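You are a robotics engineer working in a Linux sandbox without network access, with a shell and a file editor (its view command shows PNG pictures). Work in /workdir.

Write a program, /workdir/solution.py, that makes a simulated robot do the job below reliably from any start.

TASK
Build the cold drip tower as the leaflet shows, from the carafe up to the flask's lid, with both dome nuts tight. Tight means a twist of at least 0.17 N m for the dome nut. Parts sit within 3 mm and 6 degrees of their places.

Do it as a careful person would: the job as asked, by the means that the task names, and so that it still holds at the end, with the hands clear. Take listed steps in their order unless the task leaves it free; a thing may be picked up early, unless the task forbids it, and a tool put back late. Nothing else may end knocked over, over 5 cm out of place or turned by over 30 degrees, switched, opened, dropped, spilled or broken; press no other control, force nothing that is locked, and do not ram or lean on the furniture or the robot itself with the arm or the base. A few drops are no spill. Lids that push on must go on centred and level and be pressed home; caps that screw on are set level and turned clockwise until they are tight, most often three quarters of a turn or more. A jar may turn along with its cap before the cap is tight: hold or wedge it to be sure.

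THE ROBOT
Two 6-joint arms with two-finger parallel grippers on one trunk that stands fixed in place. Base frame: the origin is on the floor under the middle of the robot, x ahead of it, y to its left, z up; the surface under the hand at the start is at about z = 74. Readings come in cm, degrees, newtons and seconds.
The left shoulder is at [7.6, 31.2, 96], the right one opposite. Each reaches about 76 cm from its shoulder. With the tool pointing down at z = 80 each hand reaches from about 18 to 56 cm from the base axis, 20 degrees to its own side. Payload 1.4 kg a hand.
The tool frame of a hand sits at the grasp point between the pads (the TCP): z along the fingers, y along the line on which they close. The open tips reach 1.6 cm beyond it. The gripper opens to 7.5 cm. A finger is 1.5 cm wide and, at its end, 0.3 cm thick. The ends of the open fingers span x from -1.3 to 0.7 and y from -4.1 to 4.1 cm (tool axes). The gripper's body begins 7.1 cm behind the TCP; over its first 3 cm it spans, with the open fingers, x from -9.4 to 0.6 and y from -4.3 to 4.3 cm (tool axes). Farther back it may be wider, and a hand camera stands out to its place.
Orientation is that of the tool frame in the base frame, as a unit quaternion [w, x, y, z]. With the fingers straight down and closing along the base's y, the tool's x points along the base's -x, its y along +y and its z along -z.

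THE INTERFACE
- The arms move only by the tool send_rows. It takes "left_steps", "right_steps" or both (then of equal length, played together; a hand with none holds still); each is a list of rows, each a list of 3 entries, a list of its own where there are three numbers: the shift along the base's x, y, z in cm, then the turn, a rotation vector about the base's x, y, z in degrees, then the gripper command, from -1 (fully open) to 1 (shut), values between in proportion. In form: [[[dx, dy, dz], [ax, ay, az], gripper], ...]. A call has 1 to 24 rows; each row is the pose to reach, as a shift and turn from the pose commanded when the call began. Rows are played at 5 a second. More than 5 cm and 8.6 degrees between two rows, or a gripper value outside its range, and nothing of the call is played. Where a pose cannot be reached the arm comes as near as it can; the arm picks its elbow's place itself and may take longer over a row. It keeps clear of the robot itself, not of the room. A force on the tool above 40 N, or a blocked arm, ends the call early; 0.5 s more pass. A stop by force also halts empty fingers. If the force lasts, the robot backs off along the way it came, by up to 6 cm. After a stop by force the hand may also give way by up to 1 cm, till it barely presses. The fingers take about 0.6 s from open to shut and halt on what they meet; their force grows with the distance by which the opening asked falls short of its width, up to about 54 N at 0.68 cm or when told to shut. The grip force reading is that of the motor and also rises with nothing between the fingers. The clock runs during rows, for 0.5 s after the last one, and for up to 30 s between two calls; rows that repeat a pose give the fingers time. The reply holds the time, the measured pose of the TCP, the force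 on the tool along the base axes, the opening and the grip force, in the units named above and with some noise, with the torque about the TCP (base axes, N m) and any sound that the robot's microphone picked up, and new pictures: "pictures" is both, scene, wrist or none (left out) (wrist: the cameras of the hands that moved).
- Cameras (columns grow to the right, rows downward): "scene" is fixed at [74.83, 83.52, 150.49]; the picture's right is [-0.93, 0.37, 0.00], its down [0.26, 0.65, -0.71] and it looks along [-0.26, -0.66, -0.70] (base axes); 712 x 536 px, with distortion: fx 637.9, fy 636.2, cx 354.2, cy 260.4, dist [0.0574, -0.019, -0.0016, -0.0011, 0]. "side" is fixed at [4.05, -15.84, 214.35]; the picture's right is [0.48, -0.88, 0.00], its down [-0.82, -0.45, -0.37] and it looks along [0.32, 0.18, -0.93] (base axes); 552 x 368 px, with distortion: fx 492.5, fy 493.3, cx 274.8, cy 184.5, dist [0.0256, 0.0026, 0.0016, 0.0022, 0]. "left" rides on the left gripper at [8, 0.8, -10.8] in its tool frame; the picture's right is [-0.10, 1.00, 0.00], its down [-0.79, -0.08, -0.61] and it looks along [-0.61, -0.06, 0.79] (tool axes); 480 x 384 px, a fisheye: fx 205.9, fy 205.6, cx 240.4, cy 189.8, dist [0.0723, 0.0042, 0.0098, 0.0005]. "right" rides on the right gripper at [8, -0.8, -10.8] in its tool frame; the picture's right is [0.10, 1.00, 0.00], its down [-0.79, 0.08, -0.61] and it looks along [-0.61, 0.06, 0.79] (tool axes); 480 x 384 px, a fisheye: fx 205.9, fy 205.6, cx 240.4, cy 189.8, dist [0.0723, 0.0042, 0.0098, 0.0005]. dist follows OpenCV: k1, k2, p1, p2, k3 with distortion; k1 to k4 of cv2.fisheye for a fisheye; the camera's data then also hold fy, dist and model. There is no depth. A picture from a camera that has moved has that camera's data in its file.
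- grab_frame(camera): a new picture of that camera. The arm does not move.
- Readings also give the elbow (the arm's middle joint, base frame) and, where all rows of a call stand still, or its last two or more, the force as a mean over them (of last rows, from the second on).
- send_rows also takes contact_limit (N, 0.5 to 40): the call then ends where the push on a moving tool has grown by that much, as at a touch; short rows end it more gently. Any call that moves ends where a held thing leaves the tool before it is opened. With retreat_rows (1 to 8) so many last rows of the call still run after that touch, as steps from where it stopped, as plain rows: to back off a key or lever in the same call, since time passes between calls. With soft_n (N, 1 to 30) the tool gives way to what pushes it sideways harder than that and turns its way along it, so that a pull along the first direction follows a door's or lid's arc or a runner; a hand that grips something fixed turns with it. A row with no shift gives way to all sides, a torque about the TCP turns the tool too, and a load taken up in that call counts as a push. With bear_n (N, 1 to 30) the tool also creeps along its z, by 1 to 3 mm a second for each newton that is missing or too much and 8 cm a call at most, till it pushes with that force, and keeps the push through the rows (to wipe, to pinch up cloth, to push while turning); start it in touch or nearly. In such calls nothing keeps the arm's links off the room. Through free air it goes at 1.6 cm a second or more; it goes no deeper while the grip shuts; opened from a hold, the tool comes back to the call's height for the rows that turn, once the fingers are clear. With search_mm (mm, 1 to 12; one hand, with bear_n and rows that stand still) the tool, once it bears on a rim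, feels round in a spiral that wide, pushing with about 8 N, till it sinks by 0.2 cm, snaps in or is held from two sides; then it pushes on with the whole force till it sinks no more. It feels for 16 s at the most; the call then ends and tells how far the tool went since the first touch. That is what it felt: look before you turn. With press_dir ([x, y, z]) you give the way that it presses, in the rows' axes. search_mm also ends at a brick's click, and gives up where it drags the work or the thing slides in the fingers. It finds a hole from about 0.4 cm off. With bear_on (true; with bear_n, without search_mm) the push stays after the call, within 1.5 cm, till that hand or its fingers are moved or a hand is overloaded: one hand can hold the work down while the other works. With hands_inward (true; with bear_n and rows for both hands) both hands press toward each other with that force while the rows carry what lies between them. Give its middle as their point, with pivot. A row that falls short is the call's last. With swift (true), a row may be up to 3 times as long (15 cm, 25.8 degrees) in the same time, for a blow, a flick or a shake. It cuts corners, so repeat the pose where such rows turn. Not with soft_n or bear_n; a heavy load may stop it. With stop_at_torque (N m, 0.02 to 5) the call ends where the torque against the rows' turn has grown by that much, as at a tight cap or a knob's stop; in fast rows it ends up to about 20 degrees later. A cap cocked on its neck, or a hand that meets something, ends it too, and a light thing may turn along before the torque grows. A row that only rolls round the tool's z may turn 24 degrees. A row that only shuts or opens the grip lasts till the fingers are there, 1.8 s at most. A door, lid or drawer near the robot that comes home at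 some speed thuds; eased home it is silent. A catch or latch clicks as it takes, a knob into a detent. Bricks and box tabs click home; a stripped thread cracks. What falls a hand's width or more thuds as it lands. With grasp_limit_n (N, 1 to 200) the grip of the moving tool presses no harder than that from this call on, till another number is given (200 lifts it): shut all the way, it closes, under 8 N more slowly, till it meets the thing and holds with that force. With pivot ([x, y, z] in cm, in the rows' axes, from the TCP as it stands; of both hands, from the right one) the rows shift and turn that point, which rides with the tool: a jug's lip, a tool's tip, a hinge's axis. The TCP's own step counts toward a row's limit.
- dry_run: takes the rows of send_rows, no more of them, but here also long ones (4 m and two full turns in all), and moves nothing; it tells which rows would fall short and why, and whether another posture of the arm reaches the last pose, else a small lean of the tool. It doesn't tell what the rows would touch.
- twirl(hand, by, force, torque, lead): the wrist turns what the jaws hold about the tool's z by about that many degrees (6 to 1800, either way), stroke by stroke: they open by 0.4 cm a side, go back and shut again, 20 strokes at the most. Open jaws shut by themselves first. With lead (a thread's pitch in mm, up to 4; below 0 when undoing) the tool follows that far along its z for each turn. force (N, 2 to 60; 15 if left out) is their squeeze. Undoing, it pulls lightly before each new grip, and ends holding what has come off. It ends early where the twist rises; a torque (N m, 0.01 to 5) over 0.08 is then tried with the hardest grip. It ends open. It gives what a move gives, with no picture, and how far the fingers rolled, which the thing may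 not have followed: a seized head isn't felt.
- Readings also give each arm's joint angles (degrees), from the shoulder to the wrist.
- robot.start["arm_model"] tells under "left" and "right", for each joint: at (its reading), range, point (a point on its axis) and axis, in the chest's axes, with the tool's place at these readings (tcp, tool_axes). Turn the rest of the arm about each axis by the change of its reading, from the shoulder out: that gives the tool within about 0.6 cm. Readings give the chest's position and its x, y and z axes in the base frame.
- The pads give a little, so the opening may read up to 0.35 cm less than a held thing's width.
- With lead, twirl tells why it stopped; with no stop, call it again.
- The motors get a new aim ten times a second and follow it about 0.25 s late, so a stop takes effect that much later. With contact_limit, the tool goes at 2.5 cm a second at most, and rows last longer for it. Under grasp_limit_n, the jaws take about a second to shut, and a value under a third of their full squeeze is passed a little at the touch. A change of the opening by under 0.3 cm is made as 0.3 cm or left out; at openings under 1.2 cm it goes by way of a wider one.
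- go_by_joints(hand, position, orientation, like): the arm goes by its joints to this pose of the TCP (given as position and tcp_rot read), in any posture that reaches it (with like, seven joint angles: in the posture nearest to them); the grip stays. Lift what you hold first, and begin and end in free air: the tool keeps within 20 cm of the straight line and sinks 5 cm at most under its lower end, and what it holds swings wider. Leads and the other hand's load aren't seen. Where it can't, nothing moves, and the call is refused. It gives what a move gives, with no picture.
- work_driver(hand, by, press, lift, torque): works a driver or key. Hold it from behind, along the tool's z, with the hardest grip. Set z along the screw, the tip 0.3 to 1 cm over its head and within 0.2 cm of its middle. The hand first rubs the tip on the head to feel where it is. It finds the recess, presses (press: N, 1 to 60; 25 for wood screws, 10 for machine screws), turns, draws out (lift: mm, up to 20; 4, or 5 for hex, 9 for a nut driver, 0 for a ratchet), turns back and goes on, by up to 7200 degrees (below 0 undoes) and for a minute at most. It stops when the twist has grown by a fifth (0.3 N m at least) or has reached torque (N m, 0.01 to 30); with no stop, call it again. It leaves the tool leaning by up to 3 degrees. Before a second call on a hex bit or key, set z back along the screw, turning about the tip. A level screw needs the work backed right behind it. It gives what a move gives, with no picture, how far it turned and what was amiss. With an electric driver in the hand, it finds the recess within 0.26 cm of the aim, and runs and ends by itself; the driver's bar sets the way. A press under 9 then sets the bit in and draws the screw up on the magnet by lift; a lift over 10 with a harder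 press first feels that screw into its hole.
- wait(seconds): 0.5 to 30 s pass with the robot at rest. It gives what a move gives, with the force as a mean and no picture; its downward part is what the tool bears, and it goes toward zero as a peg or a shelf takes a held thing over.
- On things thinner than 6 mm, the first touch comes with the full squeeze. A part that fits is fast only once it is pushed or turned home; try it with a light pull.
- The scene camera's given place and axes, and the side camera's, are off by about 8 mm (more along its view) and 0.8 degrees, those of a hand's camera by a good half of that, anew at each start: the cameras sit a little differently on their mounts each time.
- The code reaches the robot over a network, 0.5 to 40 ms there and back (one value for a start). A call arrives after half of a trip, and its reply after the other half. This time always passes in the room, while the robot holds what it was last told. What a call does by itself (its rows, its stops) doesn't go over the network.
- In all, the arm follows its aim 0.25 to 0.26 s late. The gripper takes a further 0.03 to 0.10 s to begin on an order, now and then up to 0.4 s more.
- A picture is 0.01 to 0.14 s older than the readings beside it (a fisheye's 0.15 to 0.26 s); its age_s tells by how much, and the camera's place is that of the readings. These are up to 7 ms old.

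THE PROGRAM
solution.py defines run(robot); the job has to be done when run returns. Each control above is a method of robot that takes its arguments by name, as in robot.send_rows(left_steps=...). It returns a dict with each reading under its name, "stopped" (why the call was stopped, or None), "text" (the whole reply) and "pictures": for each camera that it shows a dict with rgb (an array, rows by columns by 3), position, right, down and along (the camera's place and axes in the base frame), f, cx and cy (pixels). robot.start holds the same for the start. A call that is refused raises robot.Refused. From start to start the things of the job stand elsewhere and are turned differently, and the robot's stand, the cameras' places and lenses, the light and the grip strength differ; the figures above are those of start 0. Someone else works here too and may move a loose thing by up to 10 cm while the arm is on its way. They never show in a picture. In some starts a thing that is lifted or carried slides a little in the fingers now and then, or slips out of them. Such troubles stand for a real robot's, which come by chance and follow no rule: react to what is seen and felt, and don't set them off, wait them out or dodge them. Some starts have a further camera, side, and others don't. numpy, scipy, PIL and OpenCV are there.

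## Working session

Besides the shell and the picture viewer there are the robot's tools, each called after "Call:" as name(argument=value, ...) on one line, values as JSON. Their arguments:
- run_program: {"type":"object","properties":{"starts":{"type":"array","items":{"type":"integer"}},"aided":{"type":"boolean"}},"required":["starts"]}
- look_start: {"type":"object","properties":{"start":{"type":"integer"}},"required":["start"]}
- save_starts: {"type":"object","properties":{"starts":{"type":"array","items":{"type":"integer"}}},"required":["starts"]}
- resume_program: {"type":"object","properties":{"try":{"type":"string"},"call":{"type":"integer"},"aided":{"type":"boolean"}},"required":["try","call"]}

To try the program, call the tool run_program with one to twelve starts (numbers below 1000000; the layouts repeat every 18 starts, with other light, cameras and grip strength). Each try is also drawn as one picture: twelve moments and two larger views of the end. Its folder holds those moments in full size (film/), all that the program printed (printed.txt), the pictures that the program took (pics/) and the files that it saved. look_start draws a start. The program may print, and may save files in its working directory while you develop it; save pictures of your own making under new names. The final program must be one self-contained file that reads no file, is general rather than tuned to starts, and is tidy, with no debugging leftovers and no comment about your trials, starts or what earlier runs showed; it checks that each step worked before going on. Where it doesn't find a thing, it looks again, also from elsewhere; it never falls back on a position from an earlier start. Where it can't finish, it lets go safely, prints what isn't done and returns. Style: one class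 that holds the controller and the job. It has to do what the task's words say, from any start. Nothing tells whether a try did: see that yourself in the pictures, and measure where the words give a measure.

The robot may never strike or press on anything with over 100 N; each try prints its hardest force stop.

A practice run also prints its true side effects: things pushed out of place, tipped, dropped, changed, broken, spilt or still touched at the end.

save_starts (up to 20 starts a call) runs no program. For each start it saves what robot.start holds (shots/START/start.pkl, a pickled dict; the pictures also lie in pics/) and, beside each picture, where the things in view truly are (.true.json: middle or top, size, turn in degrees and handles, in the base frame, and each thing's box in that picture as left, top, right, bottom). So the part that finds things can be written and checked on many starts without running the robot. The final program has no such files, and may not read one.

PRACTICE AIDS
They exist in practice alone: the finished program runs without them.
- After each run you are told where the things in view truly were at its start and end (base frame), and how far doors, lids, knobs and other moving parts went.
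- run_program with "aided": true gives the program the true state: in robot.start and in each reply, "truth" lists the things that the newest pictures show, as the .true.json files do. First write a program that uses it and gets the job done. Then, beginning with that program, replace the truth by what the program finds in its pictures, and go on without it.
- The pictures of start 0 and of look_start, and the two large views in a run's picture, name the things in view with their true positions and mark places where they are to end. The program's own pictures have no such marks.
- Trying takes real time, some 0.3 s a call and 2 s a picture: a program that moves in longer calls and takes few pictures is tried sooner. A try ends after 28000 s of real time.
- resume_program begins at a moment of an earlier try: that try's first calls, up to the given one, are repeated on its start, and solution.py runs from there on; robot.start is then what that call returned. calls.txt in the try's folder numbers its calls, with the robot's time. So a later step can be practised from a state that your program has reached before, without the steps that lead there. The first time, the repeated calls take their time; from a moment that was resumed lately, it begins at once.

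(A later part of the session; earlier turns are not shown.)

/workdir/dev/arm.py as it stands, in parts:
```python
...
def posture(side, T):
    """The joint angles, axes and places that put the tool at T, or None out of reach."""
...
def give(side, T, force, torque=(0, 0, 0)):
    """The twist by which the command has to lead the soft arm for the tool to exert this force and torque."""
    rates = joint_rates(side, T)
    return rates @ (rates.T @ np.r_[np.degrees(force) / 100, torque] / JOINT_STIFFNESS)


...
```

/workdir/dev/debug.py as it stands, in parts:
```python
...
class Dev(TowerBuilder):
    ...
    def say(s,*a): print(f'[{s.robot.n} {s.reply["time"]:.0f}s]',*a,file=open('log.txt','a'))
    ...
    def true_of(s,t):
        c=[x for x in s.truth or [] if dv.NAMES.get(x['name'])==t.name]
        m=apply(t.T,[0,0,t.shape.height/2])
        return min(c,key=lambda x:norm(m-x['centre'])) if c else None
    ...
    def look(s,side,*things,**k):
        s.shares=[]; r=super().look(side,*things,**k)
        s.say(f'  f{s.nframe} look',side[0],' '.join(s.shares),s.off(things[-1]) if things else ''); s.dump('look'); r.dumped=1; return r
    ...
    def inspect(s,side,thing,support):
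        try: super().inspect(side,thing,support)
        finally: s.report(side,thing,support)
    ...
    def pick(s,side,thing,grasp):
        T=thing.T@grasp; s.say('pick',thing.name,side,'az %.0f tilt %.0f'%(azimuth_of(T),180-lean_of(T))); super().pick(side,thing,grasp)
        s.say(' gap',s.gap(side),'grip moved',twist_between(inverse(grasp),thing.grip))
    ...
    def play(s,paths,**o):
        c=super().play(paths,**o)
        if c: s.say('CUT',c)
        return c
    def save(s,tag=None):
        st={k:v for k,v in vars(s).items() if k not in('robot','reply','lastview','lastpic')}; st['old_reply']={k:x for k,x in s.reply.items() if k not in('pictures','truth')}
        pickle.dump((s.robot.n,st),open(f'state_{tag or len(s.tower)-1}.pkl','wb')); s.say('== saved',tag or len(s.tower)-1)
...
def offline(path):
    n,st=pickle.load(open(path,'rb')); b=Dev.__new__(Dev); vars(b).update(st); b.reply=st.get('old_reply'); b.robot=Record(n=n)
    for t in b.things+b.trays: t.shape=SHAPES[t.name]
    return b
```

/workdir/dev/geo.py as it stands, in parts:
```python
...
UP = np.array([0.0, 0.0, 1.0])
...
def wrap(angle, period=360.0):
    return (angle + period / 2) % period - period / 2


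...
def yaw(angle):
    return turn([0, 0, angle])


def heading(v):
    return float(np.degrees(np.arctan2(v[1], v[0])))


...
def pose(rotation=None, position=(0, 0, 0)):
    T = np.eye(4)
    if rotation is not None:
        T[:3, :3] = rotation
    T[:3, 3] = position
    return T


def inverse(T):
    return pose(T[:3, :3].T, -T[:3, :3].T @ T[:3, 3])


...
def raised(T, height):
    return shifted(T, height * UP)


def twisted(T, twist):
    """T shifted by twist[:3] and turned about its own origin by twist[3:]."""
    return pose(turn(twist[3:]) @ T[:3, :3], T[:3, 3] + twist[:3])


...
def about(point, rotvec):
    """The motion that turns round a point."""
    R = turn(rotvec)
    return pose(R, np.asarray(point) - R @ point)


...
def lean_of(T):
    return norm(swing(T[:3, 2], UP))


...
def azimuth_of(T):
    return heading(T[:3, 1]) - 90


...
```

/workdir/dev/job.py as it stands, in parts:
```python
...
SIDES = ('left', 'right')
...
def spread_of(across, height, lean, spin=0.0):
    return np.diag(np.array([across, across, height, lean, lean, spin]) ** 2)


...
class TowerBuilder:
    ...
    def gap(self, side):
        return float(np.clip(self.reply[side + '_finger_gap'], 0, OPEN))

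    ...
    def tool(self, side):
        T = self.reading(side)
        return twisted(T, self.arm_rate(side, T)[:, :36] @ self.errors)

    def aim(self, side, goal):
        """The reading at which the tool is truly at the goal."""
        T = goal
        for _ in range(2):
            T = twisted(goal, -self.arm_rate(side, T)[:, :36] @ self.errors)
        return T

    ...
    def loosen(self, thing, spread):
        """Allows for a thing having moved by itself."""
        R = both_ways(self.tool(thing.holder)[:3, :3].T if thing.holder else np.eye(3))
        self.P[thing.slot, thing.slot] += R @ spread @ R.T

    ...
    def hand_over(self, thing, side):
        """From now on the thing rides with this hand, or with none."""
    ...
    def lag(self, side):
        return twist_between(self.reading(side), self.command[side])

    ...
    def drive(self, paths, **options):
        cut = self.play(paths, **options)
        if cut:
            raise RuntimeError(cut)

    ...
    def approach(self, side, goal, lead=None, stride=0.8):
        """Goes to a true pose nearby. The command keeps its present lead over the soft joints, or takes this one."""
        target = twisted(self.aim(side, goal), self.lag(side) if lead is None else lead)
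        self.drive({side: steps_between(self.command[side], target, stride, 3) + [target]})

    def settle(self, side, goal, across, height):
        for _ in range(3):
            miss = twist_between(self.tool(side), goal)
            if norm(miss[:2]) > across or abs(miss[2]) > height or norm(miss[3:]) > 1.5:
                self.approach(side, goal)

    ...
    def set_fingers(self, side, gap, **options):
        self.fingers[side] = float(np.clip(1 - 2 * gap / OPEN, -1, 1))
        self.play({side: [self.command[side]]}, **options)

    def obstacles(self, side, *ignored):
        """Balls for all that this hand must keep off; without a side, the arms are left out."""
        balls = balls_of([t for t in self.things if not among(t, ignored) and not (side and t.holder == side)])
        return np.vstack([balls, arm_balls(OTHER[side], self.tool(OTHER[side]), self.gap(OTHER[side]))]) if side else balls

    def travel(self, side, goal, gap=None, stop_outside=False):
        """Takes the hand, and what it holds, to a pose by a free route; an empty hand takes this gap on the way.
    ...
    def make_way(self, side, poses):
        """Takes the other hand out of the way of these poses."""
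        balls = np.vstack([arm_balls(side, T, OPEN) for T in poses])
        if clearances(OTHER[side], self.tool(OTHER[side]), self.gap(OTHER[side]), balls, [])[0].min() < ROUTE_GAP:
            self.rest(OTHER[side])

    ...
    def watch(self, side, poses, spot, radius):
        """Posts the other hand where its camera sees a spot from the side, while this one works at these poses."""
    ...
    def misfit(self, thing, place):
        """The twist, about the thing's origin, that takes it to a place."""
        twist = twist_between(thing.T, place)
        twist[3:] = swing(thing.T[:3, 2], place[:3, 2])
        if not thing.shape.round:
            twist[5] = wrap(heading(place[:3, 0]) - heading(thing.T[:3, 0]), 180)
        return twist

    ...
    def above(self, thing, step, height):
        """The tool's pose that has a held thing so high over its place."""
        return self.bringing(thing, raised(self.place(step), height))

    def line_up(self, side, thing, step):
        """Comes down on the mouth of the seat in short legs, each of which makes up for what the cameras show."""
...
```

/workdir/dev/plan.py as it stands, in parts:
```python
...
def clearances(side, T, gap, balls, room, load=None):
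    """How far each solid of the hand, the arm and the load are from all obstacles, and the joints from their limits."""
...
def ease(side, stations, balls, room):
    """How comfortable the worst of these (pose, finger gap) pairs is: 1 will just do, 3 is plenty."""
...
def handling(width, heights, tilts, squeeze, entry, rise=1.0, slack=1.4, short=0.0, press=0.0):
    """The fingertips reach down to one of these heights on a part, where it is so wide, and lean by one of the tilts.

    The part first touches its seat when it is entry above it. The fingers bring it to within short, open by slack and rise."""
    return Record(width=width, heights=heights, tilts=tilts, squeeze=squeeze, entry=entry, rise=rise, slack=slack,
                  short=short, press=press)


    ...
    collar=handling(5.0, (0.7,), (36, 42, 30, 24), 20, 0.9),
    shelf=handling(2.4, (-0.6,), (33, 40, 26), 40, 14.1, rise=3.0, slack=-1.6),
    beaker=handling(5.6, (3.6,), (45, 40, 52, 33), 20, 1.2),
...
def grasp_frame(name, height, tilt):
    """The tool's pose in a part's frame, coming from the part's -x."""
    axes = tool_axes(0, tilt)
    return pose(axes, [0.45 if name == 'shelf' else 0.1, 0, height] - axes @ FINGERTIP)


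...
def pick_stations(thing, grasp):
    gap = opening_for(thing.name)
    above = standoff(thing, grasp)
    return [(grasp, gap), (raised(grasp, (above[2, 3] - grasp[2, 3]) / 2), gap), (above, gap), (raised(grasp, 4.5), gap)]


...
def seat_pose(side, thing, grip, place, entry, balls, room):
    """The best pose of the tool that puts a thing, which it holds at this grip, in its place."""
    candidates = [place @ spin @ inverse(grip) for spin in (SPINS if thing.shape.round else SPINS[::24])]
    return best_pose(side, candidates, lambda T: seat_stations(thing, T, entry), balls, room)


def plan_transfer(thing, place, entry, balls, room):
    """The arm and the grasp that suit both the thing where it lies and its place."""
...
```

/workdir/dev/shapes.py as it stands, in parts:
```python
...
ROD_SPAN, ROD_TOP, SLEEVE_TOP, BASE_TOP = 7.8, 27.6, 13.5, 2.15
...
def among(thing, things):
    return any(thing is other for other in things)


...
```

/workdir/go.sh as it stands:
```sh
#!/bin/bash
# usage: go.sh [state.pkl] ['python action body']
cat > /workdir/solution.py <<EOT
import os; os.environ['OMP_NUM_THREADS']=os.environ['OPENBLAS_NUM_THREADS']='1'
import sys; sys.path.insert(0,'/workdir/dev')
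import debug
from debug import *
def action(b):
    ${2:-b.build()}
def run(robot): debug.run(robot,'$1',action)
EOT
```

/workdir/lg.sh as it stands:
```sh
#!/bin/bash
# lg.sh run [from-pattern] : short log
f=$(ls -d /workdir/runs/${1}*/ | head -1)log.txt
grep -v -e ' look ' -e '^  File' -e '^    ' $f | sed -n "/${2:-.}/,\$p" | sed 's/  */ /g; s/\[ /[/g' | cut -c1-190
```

Call:
resume_program(try="017_start4", call=174, aided=true)

```text
start 4: the program ran to its end; ended at 353 s after 174 calls; force stops 0; side effects: none; picture: runs/023_start4/film.png
truly, at the start (base frame, cm): drip tower base middle [43.0, 4.6, 87.8], turned 84.0 degrees; small carafe middle [46.5, 45.6, 78.7], turned -89.0 degrees; drip collar middle [37.0, 45.5, 75.5], turned -89.0 degrees; tower shelf middle [54.3, -20.3, 75.9], turned 100.0 degrees; tower shelf middle [41.3, -23.1, 76.2], turned -89.0 degrees; spacer tube middle [33.9, -13.3, 79.6], turned -89.0 degrees; spacer tube middle [34.3, -33.3, 79.6], turned -89.0 degrees; grounds beaker middle [46.7, 37.1, 78.0], turned -89.0 degrees; stem filter middle [37.2, 37.0, 76.7], turned -89.0 degrees; spreader dish middle [37.3, 28.5, 75.2], turned -89.0 degrees; drip valve middle [32.6, -23.3, 76.4], turned -89.0 degrees; flask seal middle [27.6, 41.3, 75.5], turned -89.0 degrees; water flask middle [46.8, 28.6, 79.1], turned -89.0 degrees; flask lid middle [27.7, 32.3, 75.9], turned -89.0 degrees; dome nut middle [28.2, -15.9, 75.6], turned 91.0 degrees; dome nut middle [28.6, -30.9, 75.6], turned 91.0 degrees
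truly, at the end (base frame, cm): drip tower base middle [43.0, 4.6, 87.8], turned 84.0 degrees; small carafe middle [43.1, 4.6, 79.9], turned -78.0 degrees; drip collar middle [43.1, 4.6, 84.4], turned -106.0 degrees; tower shelf middle [54.3, -20.3, 75.9], turned 100.0 degrees; tower shelf middle [43.0, 4.7, 88.1], turned -96.0 degrees; spacer tube middle [43.9, 12.3, 93.9], turned -63.0 degrees; spacer tube middle [42.4, -3.1, 93.9], turned -7.0 degrees; grounds beaker middle [42.9, 4.6, 91.1], turned -67.0 degrees; stem filter middle [42.8, 4.7, 91.4], turned -133.0 degrees; spreader dish middle [43.0, 4.7, 94.9], turned -89.0 degrees; drip valve middle [32.6, -23.3, 76.4], turned -89.0 degrees; flask seal middle [27.6, 41.3, 75.5], turned -89.0 degrees; water flask middle [46.8, 28.6, 79.1], turned -89.0 degrees; flask lid middle [27.7, 32.3, 75.9], turned -89.0 degrees; dome nut middle [28.2, -15.9, 75.6], turned 91.0 degrees; dome nut middle [28.5, -30.9, 75.6], turned 91.0 degrees
RuntimeError('no hand can take the shelf to its place') at part 9
parts 8 wall 256 cpu 24
```

```bash
cd /workdir; ./lg.sh 023 'let go'
```

```text
[209 223s] let go
[213 226s] check filt:- err[0.33 -0.7 0.26] lean 0.0/0
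[213 226s] miss [0.09 -0.08 -0.17 0.02 0. -0. ] true [-0.1 0.1 1.55] F [2.3, -1.9, 0.6] lag [-0.29 -0.01 0.44] gap 1.98
[213 226s] == saved 5
[213 226s] pick dish left az -1 tilt 36
[226 242s] gap 5.72 grip moved [0.02 0.02 -0.03 -0.06 0.21 0.24]
[226 242s] seat dish
[229 248s] miss [1.62 0.37 -3.28 -0.16 -0.34 0. ] true [-1.6 -0.4 9.75] F [-1.1, 0.8, -0.7] lag [0.36 -0.07 0.28] gap 5.72
[232 250s] miss [0.14 0.12 -2.39 0.29 0.08 -0. ] true [-0.1 -0.1 8.85] F [0.4, -0.5, 0.4] lag [0.16 0.13 -0.24] gap 5.72
[235 251s] miss [0.1 -0.06 -1.19 -0.09 0.01 0. ] true [-0.1 0.1 7.65] F [-1.2, -0.8, 1.5] lag [0.28 0.09 -0.04] gap 5.72
[238 252s] miss [0.01 -0.14 -0.98 -0.24 -0.31 0. ] true [0. 0.2 7.45] F [-2.1, 0.4, -0.8] lag [0.28 -0.03 0.11] gap 5.72
[241 254s] miss [-0.03 -0.12 -0.98 -0.17 -0.23 0. ] true [0.1 0.1 7.45] F [-1.2, 0.1, -0.1] lag [0.25 -0.12 0.17] gap 5.72
[244 255s] miss [-0.1 -0.05 -1.03 -0.12 -0.16 0. ] true [0.2 0. 7.55] F [2.2, -3.1, 0.9] lag [0.14 -0.06 0.11] gap 5.72
[247 257s] miss [-0.08 -0.04 -0.09 0.01 -0.35 0. ] true [0.1 0.1 6.55] F [0.0, -1.9, 2.0] lag [0.12 -0.08 -0. ] gap 5.72
[248 258s] let go
[252 261s] check dish:0.80/66 err[0.19 -0.67 0. ] lean 1.3/0
[252 261s] miss [0. -0.05 -0.04 -0.08 -1.25 0. ] true [0.1 0.1 6.55] F [1.5, -1.2, 0.6] lag [-0.2 0.08 0.28] gap 7.2
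[252 261s] == saved 6
[252 261s] pick spacer left az -54 tilt 45
[263 277s] gap 1.51 grip moved [-0.18 0.01 0.03 -0.05 -0.07 0. ]
[263 277s] seat spacer
[268 285s] miss [1.56 -0.18 -15.67 -0.03 -0.51 0. ] true [-0.8 7.9 30.45] F [-1.5, 1.0, -4.0] lag [0.27 -0.07 0.76] gap 1.51
[271 287s] miss [0.41 -0.18 -13.82 -0.64 -0.95 0. ] true [0.4 7.9 28.65] F [0.5, -0.5, -0.3] lag [0.26 -0.14 0.62] gap 1.51
[274 288s] miss [-0.11 -0.01 -13.3 -0.14 -0.22 0. ] true [0.9 7.8 28.05] F [-2.8, 1.9, -5.3] lag [0.06 -0.14 0.97] gap 1.51
[277 290s] miss [-0.07 -0.03 -13.42 -0.07 0.05 0. ] true [0.8 7.8 28.15] F [0.8, -0.5, 0.6] lag [0.06 -0.08 0.92] gap 1.51
[280 292s] miss [0.01 -0.05 -12.32 -0.03 0.18 0. ] true [0.7 7.8 27.05] F [2.0, -0.5, 0.0] lag [0.13 -0.05 0.8 ] gap 1.51
[283 294s] miss [0.01 -0.04 -8.35 -0.04 0.18 0. ] true [0.7 7.8 23.15] F [1.1, -0.1, 0.5] lag [0.15 -0.07 0.88] gap 1.51
[286 297s] miss [-0.02 -0.25 -4.77 -0.04 0.42 0. ] true [0.7 7.8 19.45] F [1.0, -1.5, -0.4] lag [0.16 -0.07 0.57] gap 1.51
[289 300s] miss [-0.02 -0.12 -1.5 -0.92 -0.77 0. ] true [0.8 7.7 16.15] F [0.4, 0.8, 0.9] lag [0.14 -0.13 0.22] gap 1.51
[292 302s] miss [-0.1 -0.08 -0.17 0.34 1.12 -0. ] true [0.8 7.8 14.85] F [1.7, -1.3, 0.4] lag [-0.04 -0.19 0.4 ] gap 1.51
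[295 303s] miss [0.02 -0.1 -0.14 -0.2 -0.22 0. ] true [0.8 7.8 14.75] F [-1.3, 2.4, -1.8] lag [0.17 -0.2 0.51] gap 1.51
[296 304s] let go
[300 307s] check spac:1.00/32 err[0.3 -0.63 0.05] lean 0.1/0
[300 307s] miss [-0.06 -0.03 -0. -0.02 -0.1 0. ] true [0.9 7.7 14.65] F [3.5, -1.4, -0.2] lag [-0.16 0.11 -0.05] gap 3.02
[300 307s] == saved 7
[300 307s] pick spacer right az -36 tilt 45
[309 321s] gap 1.56 grip moved [-0.21 0.01 -0.02 0.26 0.34 0.3 ]
[309 321s] seat spacer
[313 330s] miss [1.23 1.25 -15.24 0.72 -1.17 0. ] true [-1.9 -9. 29.95] F [-2.1, -0.9, -2.6] lag [0.25 0.18 0.6 ] gap 1.56
[316 332s] miss [0.25 0.62 -13.67 1.05 -1.43 0. ] true [-0.9 -8.4 28.35] F [1.7, 1.1, 0.1] lag [0.18 0.35 0.7 ] gap 1.56
[319 333s] miss [-0. 0.19 -13.61 0.05 -0.25 0. ] true [-0.8 -8. 28.25] F [1.9, 0.6, 0.8] lag [0.16 0.49 0.67] gap 1.56
[322 334s] miss [-0.03 -0.11 -13.32 -0.35 0.07 0. ] true [-0.8 -7.7 27.95] F [1.4, 1.1, 1.4] lag [0.13 0.4 0.78] gap 1.56
[325 336s] miss [0.12 0. -13.22 0.02 -0.07 0. ] true [-0.9 -7.8 27.85] F [-0.4, -0.3, -1.5] lag [0.21 0.41 0.86] gap 1.56
[328 337s] miss [-0.02 -0.07 -13.52 -0.25 0.34 0. ] true [-0.8 -7.7 28.25] F [0.8, 0.8, -0.9] lag [0.25 0.33 0.56] gap 1.56
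[331 339s] miss [-0.04 -0.05 -11.95 0.1 -0.11 0. ] true [-0.7 -7.7 26.65] F [2.1, 0.6, -0.8] lag [0.19 0.28 0.81] gap 1.56
[334 342s] miss [0.04 -0.04 -7.76 0.3 0.04 -0. ] true [-0.8 -7.7 22.45] F [0.8, 0.8, -0.3] lag [0.28 0.3 0.76] gap 1.56
[337 345s] miss [-0.04 -0.06 -4.08 -0.06 0.51 0. ] true [-0.8 -7.7 18.75] F [1.6, -0.4, -0.5] lag [0.23 0.29 0.27] gap 1.56
[340 347s] miss [-0.03 -0.04 -0.54 1.09 -0.34 0. ] true [-0.7 -7.7 15.15] F [1.1, -0.3, 0.3] lag [0.27 0.22 0.15] gap 1.56
[343 349s] miss [-0.08 -0.08 -0.04 0.7 0.01 -0. ] true [-0.7 -7.7 14.75] F [1.1, 0.6, 1.2] lag [0.16 0.19 0.17] gap 1.56
[344 350s] let go
[348 353s] check spac:0.98/48 err[0.22 -0.63 0.07] lean 0.1/0
[348 353s] miss [-0.1 -0.05 -0.02 -0.01 -0.13 0. ] true [-0.6 -7.7 14.65] F [1.5, 1.7, 0.6] lag [-0.08 -0.04 0.05] gap 2.96
[348 353s] == saved 8
Traceback (most recent call last):
RuntimeError: no hand can take the shelf to its place
[348 353s] == saved end
```

```bash
cd /workdir/dev; cat > t3.py <<'EOF'
from debug import *
b=offline('../runs/023_start4/state_8.pkl')
sh=[t for t in b.things if t.name=='shelf' and not among(t,b.tower)][0]
print(sh.T[:3,3],heading(sh.T[:3,0]),lean_of(sh.T))
place=b.tower[0].T@pose(None,[0,0,25.2]); balls=b.obstacles(None,sh)
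for tilt in (26,33,40,47):
  for k,spin in enumerate(SPINS):
    g=sh.T@spin@grasp_frame('shelf',-.6,tilt)
    for side in SIDES:
        aside=abs(wrap(azimuth_of(g)-heading(g[:3,3]-SHOULDERS[side])))/90+abs(g[2,1])
        if aside>1.2: continue
        e=ease(side,pick_stations(sh,g),balls,b.room)
        if e>-.5:
            s2,_=seat_pose(side,sh,inverse(g)@sh.T,place,2.4,balls,b.room)
            if e>0 or s2>0: print(tilt,side,'az %.0f pick %.2f seat %.2f'%(azimuth_of(g),e,s2))
EOF
python3 t3.py | head -60
```

```text
[ 54.39 -20.99  75.32] 100.21547634057207 8.621614390141714
47 right az -42 pick 0.32 seat -9.00
47 right az -34 pick 0.53 seat -9.00
47 right az -27 pick 0.80 seat -9.00
47 right az -19 pick 1.19 seat -9.00
47 right az -12 pick 1.60 seat -9.00
47 right az -5 pick 1.68 seat -9.00
47 right az 3 pick 1.75 seat 2.37
47 right az 10 pick 1.66 seat 2.46
47 right az 18 pick 1.25 seat 2.54
47 right az 25 pick 0.85 seat 2.63
47 right az 33 pick 0.56 seat 2.71
47 right az 40 pick 0.38 seat 2.79
47 right az 47 pick -0.12 seat 2.88
```

```bash
cd /workdir/dev; cat >> t3.py <<'EOF'
print('---')
for tilt in (26,33,40,47):
    g=[sh.T@spin@grasp_frame('shelf',-.6,tilt) for spin in SPINS]; g=min(g,key=lambda g:abs(wrap(azimuth_of(g)-10)))
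    print(tilt,[clearances('right',T,gp,balls,b.room) for T,gp in pick_stations(sh,g)][0])
    print('   seat',seat_pose('right',sh,inverse(g)@sh.T,place,2.4,balls,b.room)[0], posture('right',place@inverse(inverse(g)@sh.T)) is not None)
EOF
python3 t3.py | sed -n '/---/,$p'
```

```text
---
26 (array([ 0.25,  0.27, -0.15,  0.49, -2.95, -2.3 , -2.7 , -2.3 ,  0.55,  6.98,  7.98,  1.2 ,  9.  ]), np.float64(51.04813980300478))
   seat -9.0 False
33 (array([ 0.25,  0.27,  0.92,  1.56, -1.68, -1.04, -1.37, -0.8 ,  2.13,  8.04,  6.49,  3.54,  9.  ]), np.float64(64.12661228621693))
   seat -9.0 True
40 (array([ 0.25,  0.27,  2.02,  2.62, -0.34,  0.3 ,  0.02,  0.74,  3.71,  6.56,  4.91,  5.83,  9.  ]), np.float64(73.20764138140613))
   seat 2.4597564394240257 True
47 (array([0.25, 0.27, 2.39, 2.43, 1.05, 1.69, 1.46, 2.32, 5.29, 4.99, 3.26, 8.03, 9.  ]), np.float64(68.41531249424843))
   seat 2.4578809144456386 True
```

```bash
cd /workdir/dev; python3 - <<'EOF'
s=open('plan.py').read()
s=s.replace("shelf=handling(2.4, (-0.6,), (33, 40, 26), 40","shelf=handling(2.4, (-0.6,), (33, 40, 47, 26), 40")
s=s.replace("[0.45 if name == 'shelf' else 0.1, 0, height]","[0.046 * tilt - 1.25 if name == 'shelf' else 0.1, 0, height]")
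s+='''

def sweep_round(side, T, centre, gap, balls, room):
    """How far the hand can swing from T round an upright axis, anticlockwise and clockwise."""
    def free(angle):
        return ease(side, [(about(centre, angle * UP) @ T, gap)], balls, room) > 1.3

    return [max([0, *itertools.takewhile(lambda angle: free(sign * angle), range(5, 95, 5))]) * sign for sign in (1, -1)]
'''
open('plan.py','w').write(s)
EOF
cat > nut1.py <<'EOF'
from debug import *
def nut_test(b,rod,strokes=14):
    name,height='nut',SLEEVE_TOP+12.9
    step=Record(support=b.tower[0],offset=np.array([rod*ROD_SPAN,0,height]),entry=1.2); b.step=step
    spare=[t for t in b.things if t.name==name and not among(t,b.tower)]
    plan,thing=max([(plan_transfer(t,b.place(step),step.entry,b.obstacles(None,t),b.room),t) for t in spare],key=lambda p:p[0].score)
    side=plan.side; b.pick(side,thing,plan.grasp)
    score,T=seat_pose(side,thing,thing.grip,b.place(step),step.entry,b.obstacles(None,thing),b.room)
    c=b.place(step)[:3,3]; hi,lo=sweep_round(side,T,c,3.8,b.obstacles(None,thing),b.room); b.say('az',azimuth_of(T),hi,lo)
    b.watch(side,[raised(T,1.2),raised(T,4),T],c+UP,1.2)
    b.travel(side,raised(T,3.2),stop_outside=True); b.loosen(thing,spread_of(.15,.15,2)); b.inspect(side,thing,step.support)
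    b.line_up(side,thing,step); lead=b.lag(side)
    for h in (.6,0.):
        b.approach(side,b.above(thing,step,h),lead,.5); b.loosen(thing,spread_of(.08,.1,1.5)); b.inspect(side,thing,step.support)
    b.approach(side,b.tool(side),lead)
    b.make_way(side,[about(c,a*UP)@T for a in np.linspace(lo,hi,6)])
    b.nut=Record(side=side,thing=thing,step=step,lead=lead,az=(azimuth_of(T)+hi,azimuth_of(T)+lo)); b.save('nut')
def strokes(b,n,squeeze=20,stop=None):
    N=b.nut; side,thing,step=N.side,N.thing,N.step
    def at(az,h=None):
        p=b.place(step); h=thing.T[2,3]-p[2,3] if h is None else h
        return raised(p,h)@pose(yaw(az-heading(p[:3,0])))@grasp_frame('nut',.35,36)
    def arc(a0,a1,stride,push):
        return [twisted(b.aim(side,at(a)),give(side,at(a),-push*UP)+[0,0,.2,0,0,0]) for a in np.linspace(a0,a1,2+int(abs(a1-a0)/stride))[1:]]
    for k in range(n):
        a=azimuth_of(b.tool(side)); rows=arc(a,N.az[1],7.5,1.5); cut=b.play({side:rows+rows[-1:]*2},**({'stop_at_torque':stop} if stop else {}))
        r=b.reply; tq=np.array(r[side+'_torque']); F=np.array(r[side+'_contact_force'])
        b.loosen(thing,spread_of(.1,.1,1.5)); b.look(side,step.support,thing); x=b.true_of(thing)
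        b.say('stroke',k,'az %.0f->%.0f'%(a,azimuth_of(b.tool(side))),'tq',tq,'F',F,'lag',b.lag(side),'miss',b.misfit(thing,b.place(step))[:5],'true',x['centre'],x['yaw'],x['tilt'],r.get('sound',''),[q for q in r['text'].split('\n') if 'sound' in q or 'hear' in q])
        if cut: return
        b.hand_over(thing,None); b.set_fingers(side,3.8)
        rows=arc(N.az[1],N.az[0],20,0); b.drive({side:rows+rows[-1:]},swift=True)
        b.look(side,step.support,thing); b.settle(side,at(N.az[0]),.15,.2)
        b.set_fingers(side,0,grasp_limit_n=squeeze); b.drive({side:[b.command[side]]*2}); b.hand_over(thing,side); b.say('  gap',b.gap(side))
EOF
../go.sh /workdir/runs/023_start4/state_8.pkl 'import nut1; b.add_part(*LEAFLET[8]); b.save(); nut1.nut_test(b,1); nut1.strokes(b,3,8); b.save("s3")'
```

```text
(no output)
```

Call:
resume_program(try="023_start4", call=348, aided=true)

```text
start 4: the program ran to its end; ended at 379 s after 16 calls; force stops 0; side effects: tower shelf0 is still touched; picture: runs/024_start4/film.png
truly, at the start (base frame, cm): drip tower base middle [43.0, 4.6, 87.8], turned 84.0 degrees; small carafe middle [46.5, 45.6, 78.7], turned -89.0 degrees; drip collar middle [37.0, 45.5, 75.5], turned -89.0 degrees; tower shelf middle [54.3, -20.3, 75.9], turned 100.0 degrees; tower shelf middle [41.3, -23.1, 76.2], turned -89.0 degrees; spacer tube middle [33.9, -13.3, 79.6], turned -89.0 degrees; spacer tube middle [34.3, -33.3, 79.6], turned -89.0 degrees; grounds beaker middle [46.7, 37.1, 78.0], turned -89.0 degrees; stem filter middle [37.2, 37.0, 76.7], turned -89.0 degrees; spreader dish middle [37.3, 28.5, 75.2], turned -89.0 degrees; drip valve middle [32.6, -23.3, 76.4], turned -89.0 degrees; flask seal middle [27.6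, 41.3, 75.5], turned -89.0 degrees; water flask middle [46.8, 28.6, 79.1], turned -89.0 degrees; flask lid middle [27.7, 32.3, 75.9], turned -89.0 degrees; dome nut middle [28.2, -15.9, 75.6], turned 91.0 degrees; dome nut middle [28.6, -30.9, 75.6], turned 91.0 degrees
truly, at the end (base frame, cm): drip tower base middle [43.0, 4.6, 87.8], turned 84.0 degrees; small carafe middle [43.1, 4.6, 79.9], turned -78.0 degrees; drip collar middle [43.1, 4.6, 84.4], turned -106.0 degrees; tower shelf middle [43.9, 4.1, 104.5], turned 78.0 degrees; tower shelf middle [43.0, 4.7, 88.1], turned -96.0 degrees; spacer tube middle [43.9, 12.3, 93.9], turned -63.0 degrees; spacer tube middle [42.4, -3.1, 93.9], turned -7.0 degrees; grounds beaker middle [42.9, 4.6, 91.1], turned -67.0 degrees; stem filter middle [42.8, 4.7, 91.4], turned -133.0 degrees; spreader dish middle [43.0, 4.7, 94.9], turned -89.0 degrees; drip valve middle [32.6, -23.3, 76.4], turned -89.0 degrees; flask seal middle [27.6, 41.3, 75.5], turned -89.0 degrees; water flask middle [46.8, 28.6, 79.1], turned -89.0 degrees; flask lid middle [27.7, 32.3, 75.9], turned -89.0 degrees; dome nut middle [28.3, -15.9, 75.6], turned 91.0 degrees; dome nut middle [28.6, -30.9, 75.6], turned 91.0 degrees
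RuntimeError('right hand out of reach, approached as far as the arm can') at part 9
parts 8 wall 35 cpu 1
```

```bash
cd /workdir; sed -i 's/cut -c1-190/cut -c1-${W:-190}/' lg.sh; W=260 ./lg.sh 024
```

```text
[348 353s] == saved 8
[348 353s] pick shelf right az 3 tilt 38
[358 368s] gap 2.73 grip moved [0.96 0.07 0.22 -2.97 5.4 -3.21]
[358 368s] seat shelf
[363 378s] miss [0.02 0.23 -4.36 -0.22 -1.2 -1.63] true [0.9 -0.5 30.2] F [-0.2, -2.0, -0.6] lag [0.15 0.18 0.03] gap 2.73
[364 379s] CUT right hand out of reach, approached as far as the arm can
Traceback (most recent call last):
RuntimeError: right hand out of reach, approached as far as the arm can
[364 379s] == saved end
```

```bash
cd /workdir; grep ' look ' runs/024_start4/log.txt | cut -c1-190; cd dev; ids=$(ls ../runs/024_start4/f*.pkl | sed 's/.*f0*\([0-9]*\).pkl/\1/'); python3 show.py 024 all 0 $ids
```

```text
[351 357s]   f165 look r shel:0.93/259 err[ 0.19 -0.75  0.02] lean 8.6/9
[353 359s]   f166 look r shel:0.58/217 err[ 0.26 -0.78 -0.08] lean 8.6/13
[358 368s]   f167 look r shel:0.63/210 err[-0.86 -0.69 -0.31] lean 14.2/1
[362 378s]   f168 look r shel:0.99/28 spac:0.95/85 beak:0.94/63 spac:0.88/83 base:0.88/44 shel:0.64/210 err[-0.59 -0.4  -0.6 ] lean 1.2/15
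[363 378s]   f169 look l spac:1.00/50 shel:0.85/22 beak:0.78/23 cara:- base:0.88/28 shel:0.32/105 err[-0.59 -0.4  -0.6 ] lean 1.2/15
```

View /workdir/v/s.png

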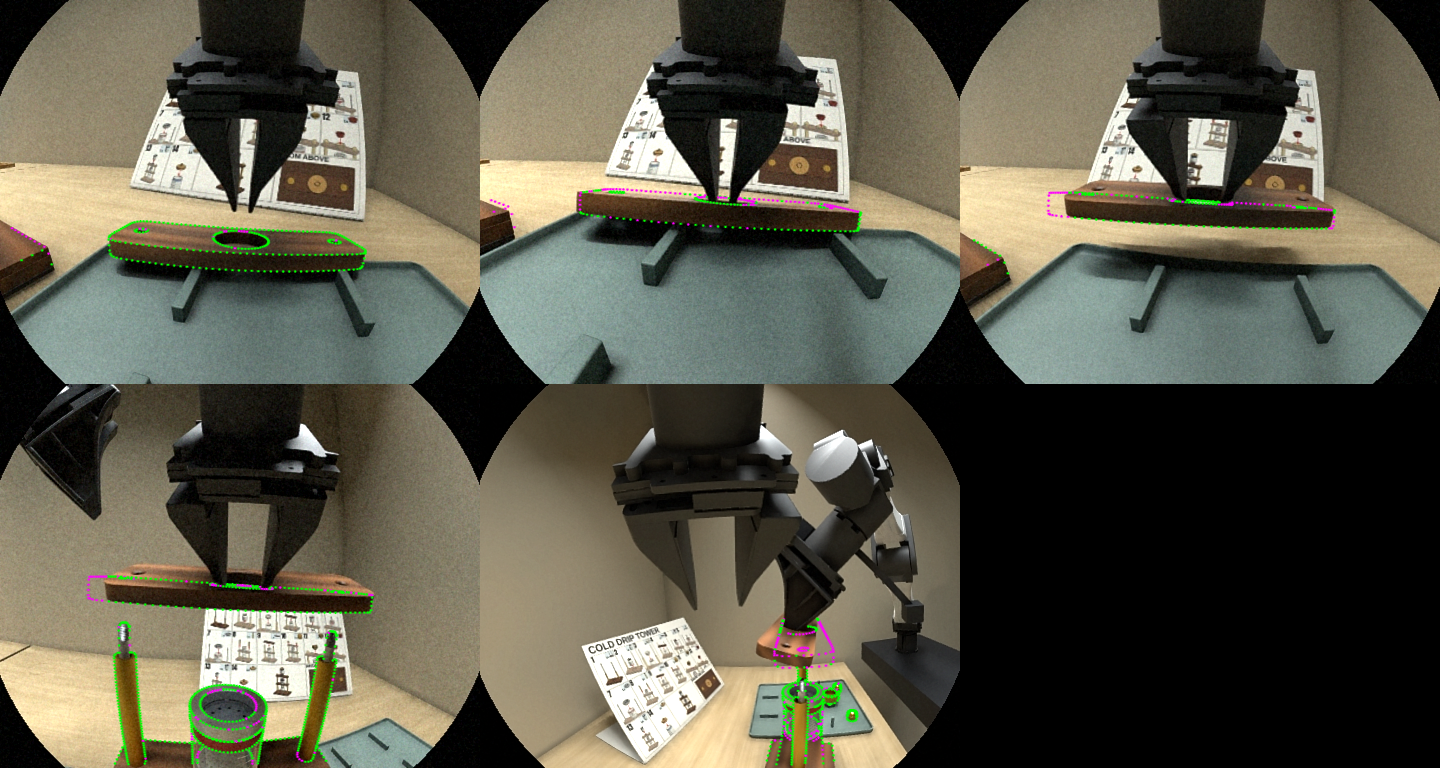

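```bash
cd /workdir; wc -l dev/*.py; cat go.sh lg.sh; ls runs
```

```text
    57 dev/arm.py
    16 dev/cache.py
    59 dev/cam.py
    84 dev/debug.py
    94 dev/dv.py
    22 dev/errmodel.py
    53 dev/fitfingers.py
    28 dev/fitshape.py
    28 dev/fr.py
     8 dev/fr2.py
    16 dev/fr3.py
    13 dev/fr4.py
   122 dev/geo.py
   615 dev/job.py
   585 dev/job_v1.py
    59 dev/kin.py
    48 dev/lab.py
    34 dev/nut1.py
    13 dev/parts_view.py
   249 dev/plan.py
   175 dev/shapes.py
    16 dev/sheet.py
    23 dev/show.py
     9 dev/t1.py
    24 dev/t2.py
    20 dev/t3.py
   323 dev/vision.py
    33 dev/world.py
  2826 total
#!/bin/bash
# usage: go.sh [state.pkl] ['python action body']
cat > /workdir/solution.py <<EOT
import os; os.environ['OMP_NUM_THREADS']=os.environ['OPENBLAS_NUM_THREADS']='1'
import sys; sys.path.insert(0,'/workdir/dev')
import debug
from debug import *
def action(b):
    ${2:-b.build()}
def run(robot): debug.run(robot,'$1',action)
EOT
#!/bin/bash
# lg.sh run [from-pattern] : short log
f=$(ls -d /workdir/runs/${1}*/ | head -1)log.txt
grep -v -e ' look ' -e '^  File' -e '^    ' $f | sed -n "/${2:-.}/,\$p" | sed 's/  */ /g; s/\[ /[/g' | cut -c1-${W:-190}
002_start0
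003_start0
004_start0
005_start6
006_start0
007_start12
008_start0
009_start18
009_start19
009_start20
009_start21
009_start22
009_start23
009_start24
009_start25
009_start26
010_start4
011_start4
012_start4
013_start22
013_start4
014_start4
015_start4
016_start4
017_start4
018_start4
019_start4
020_start4
021_start4
022_start4
023_start4
024_start4
```

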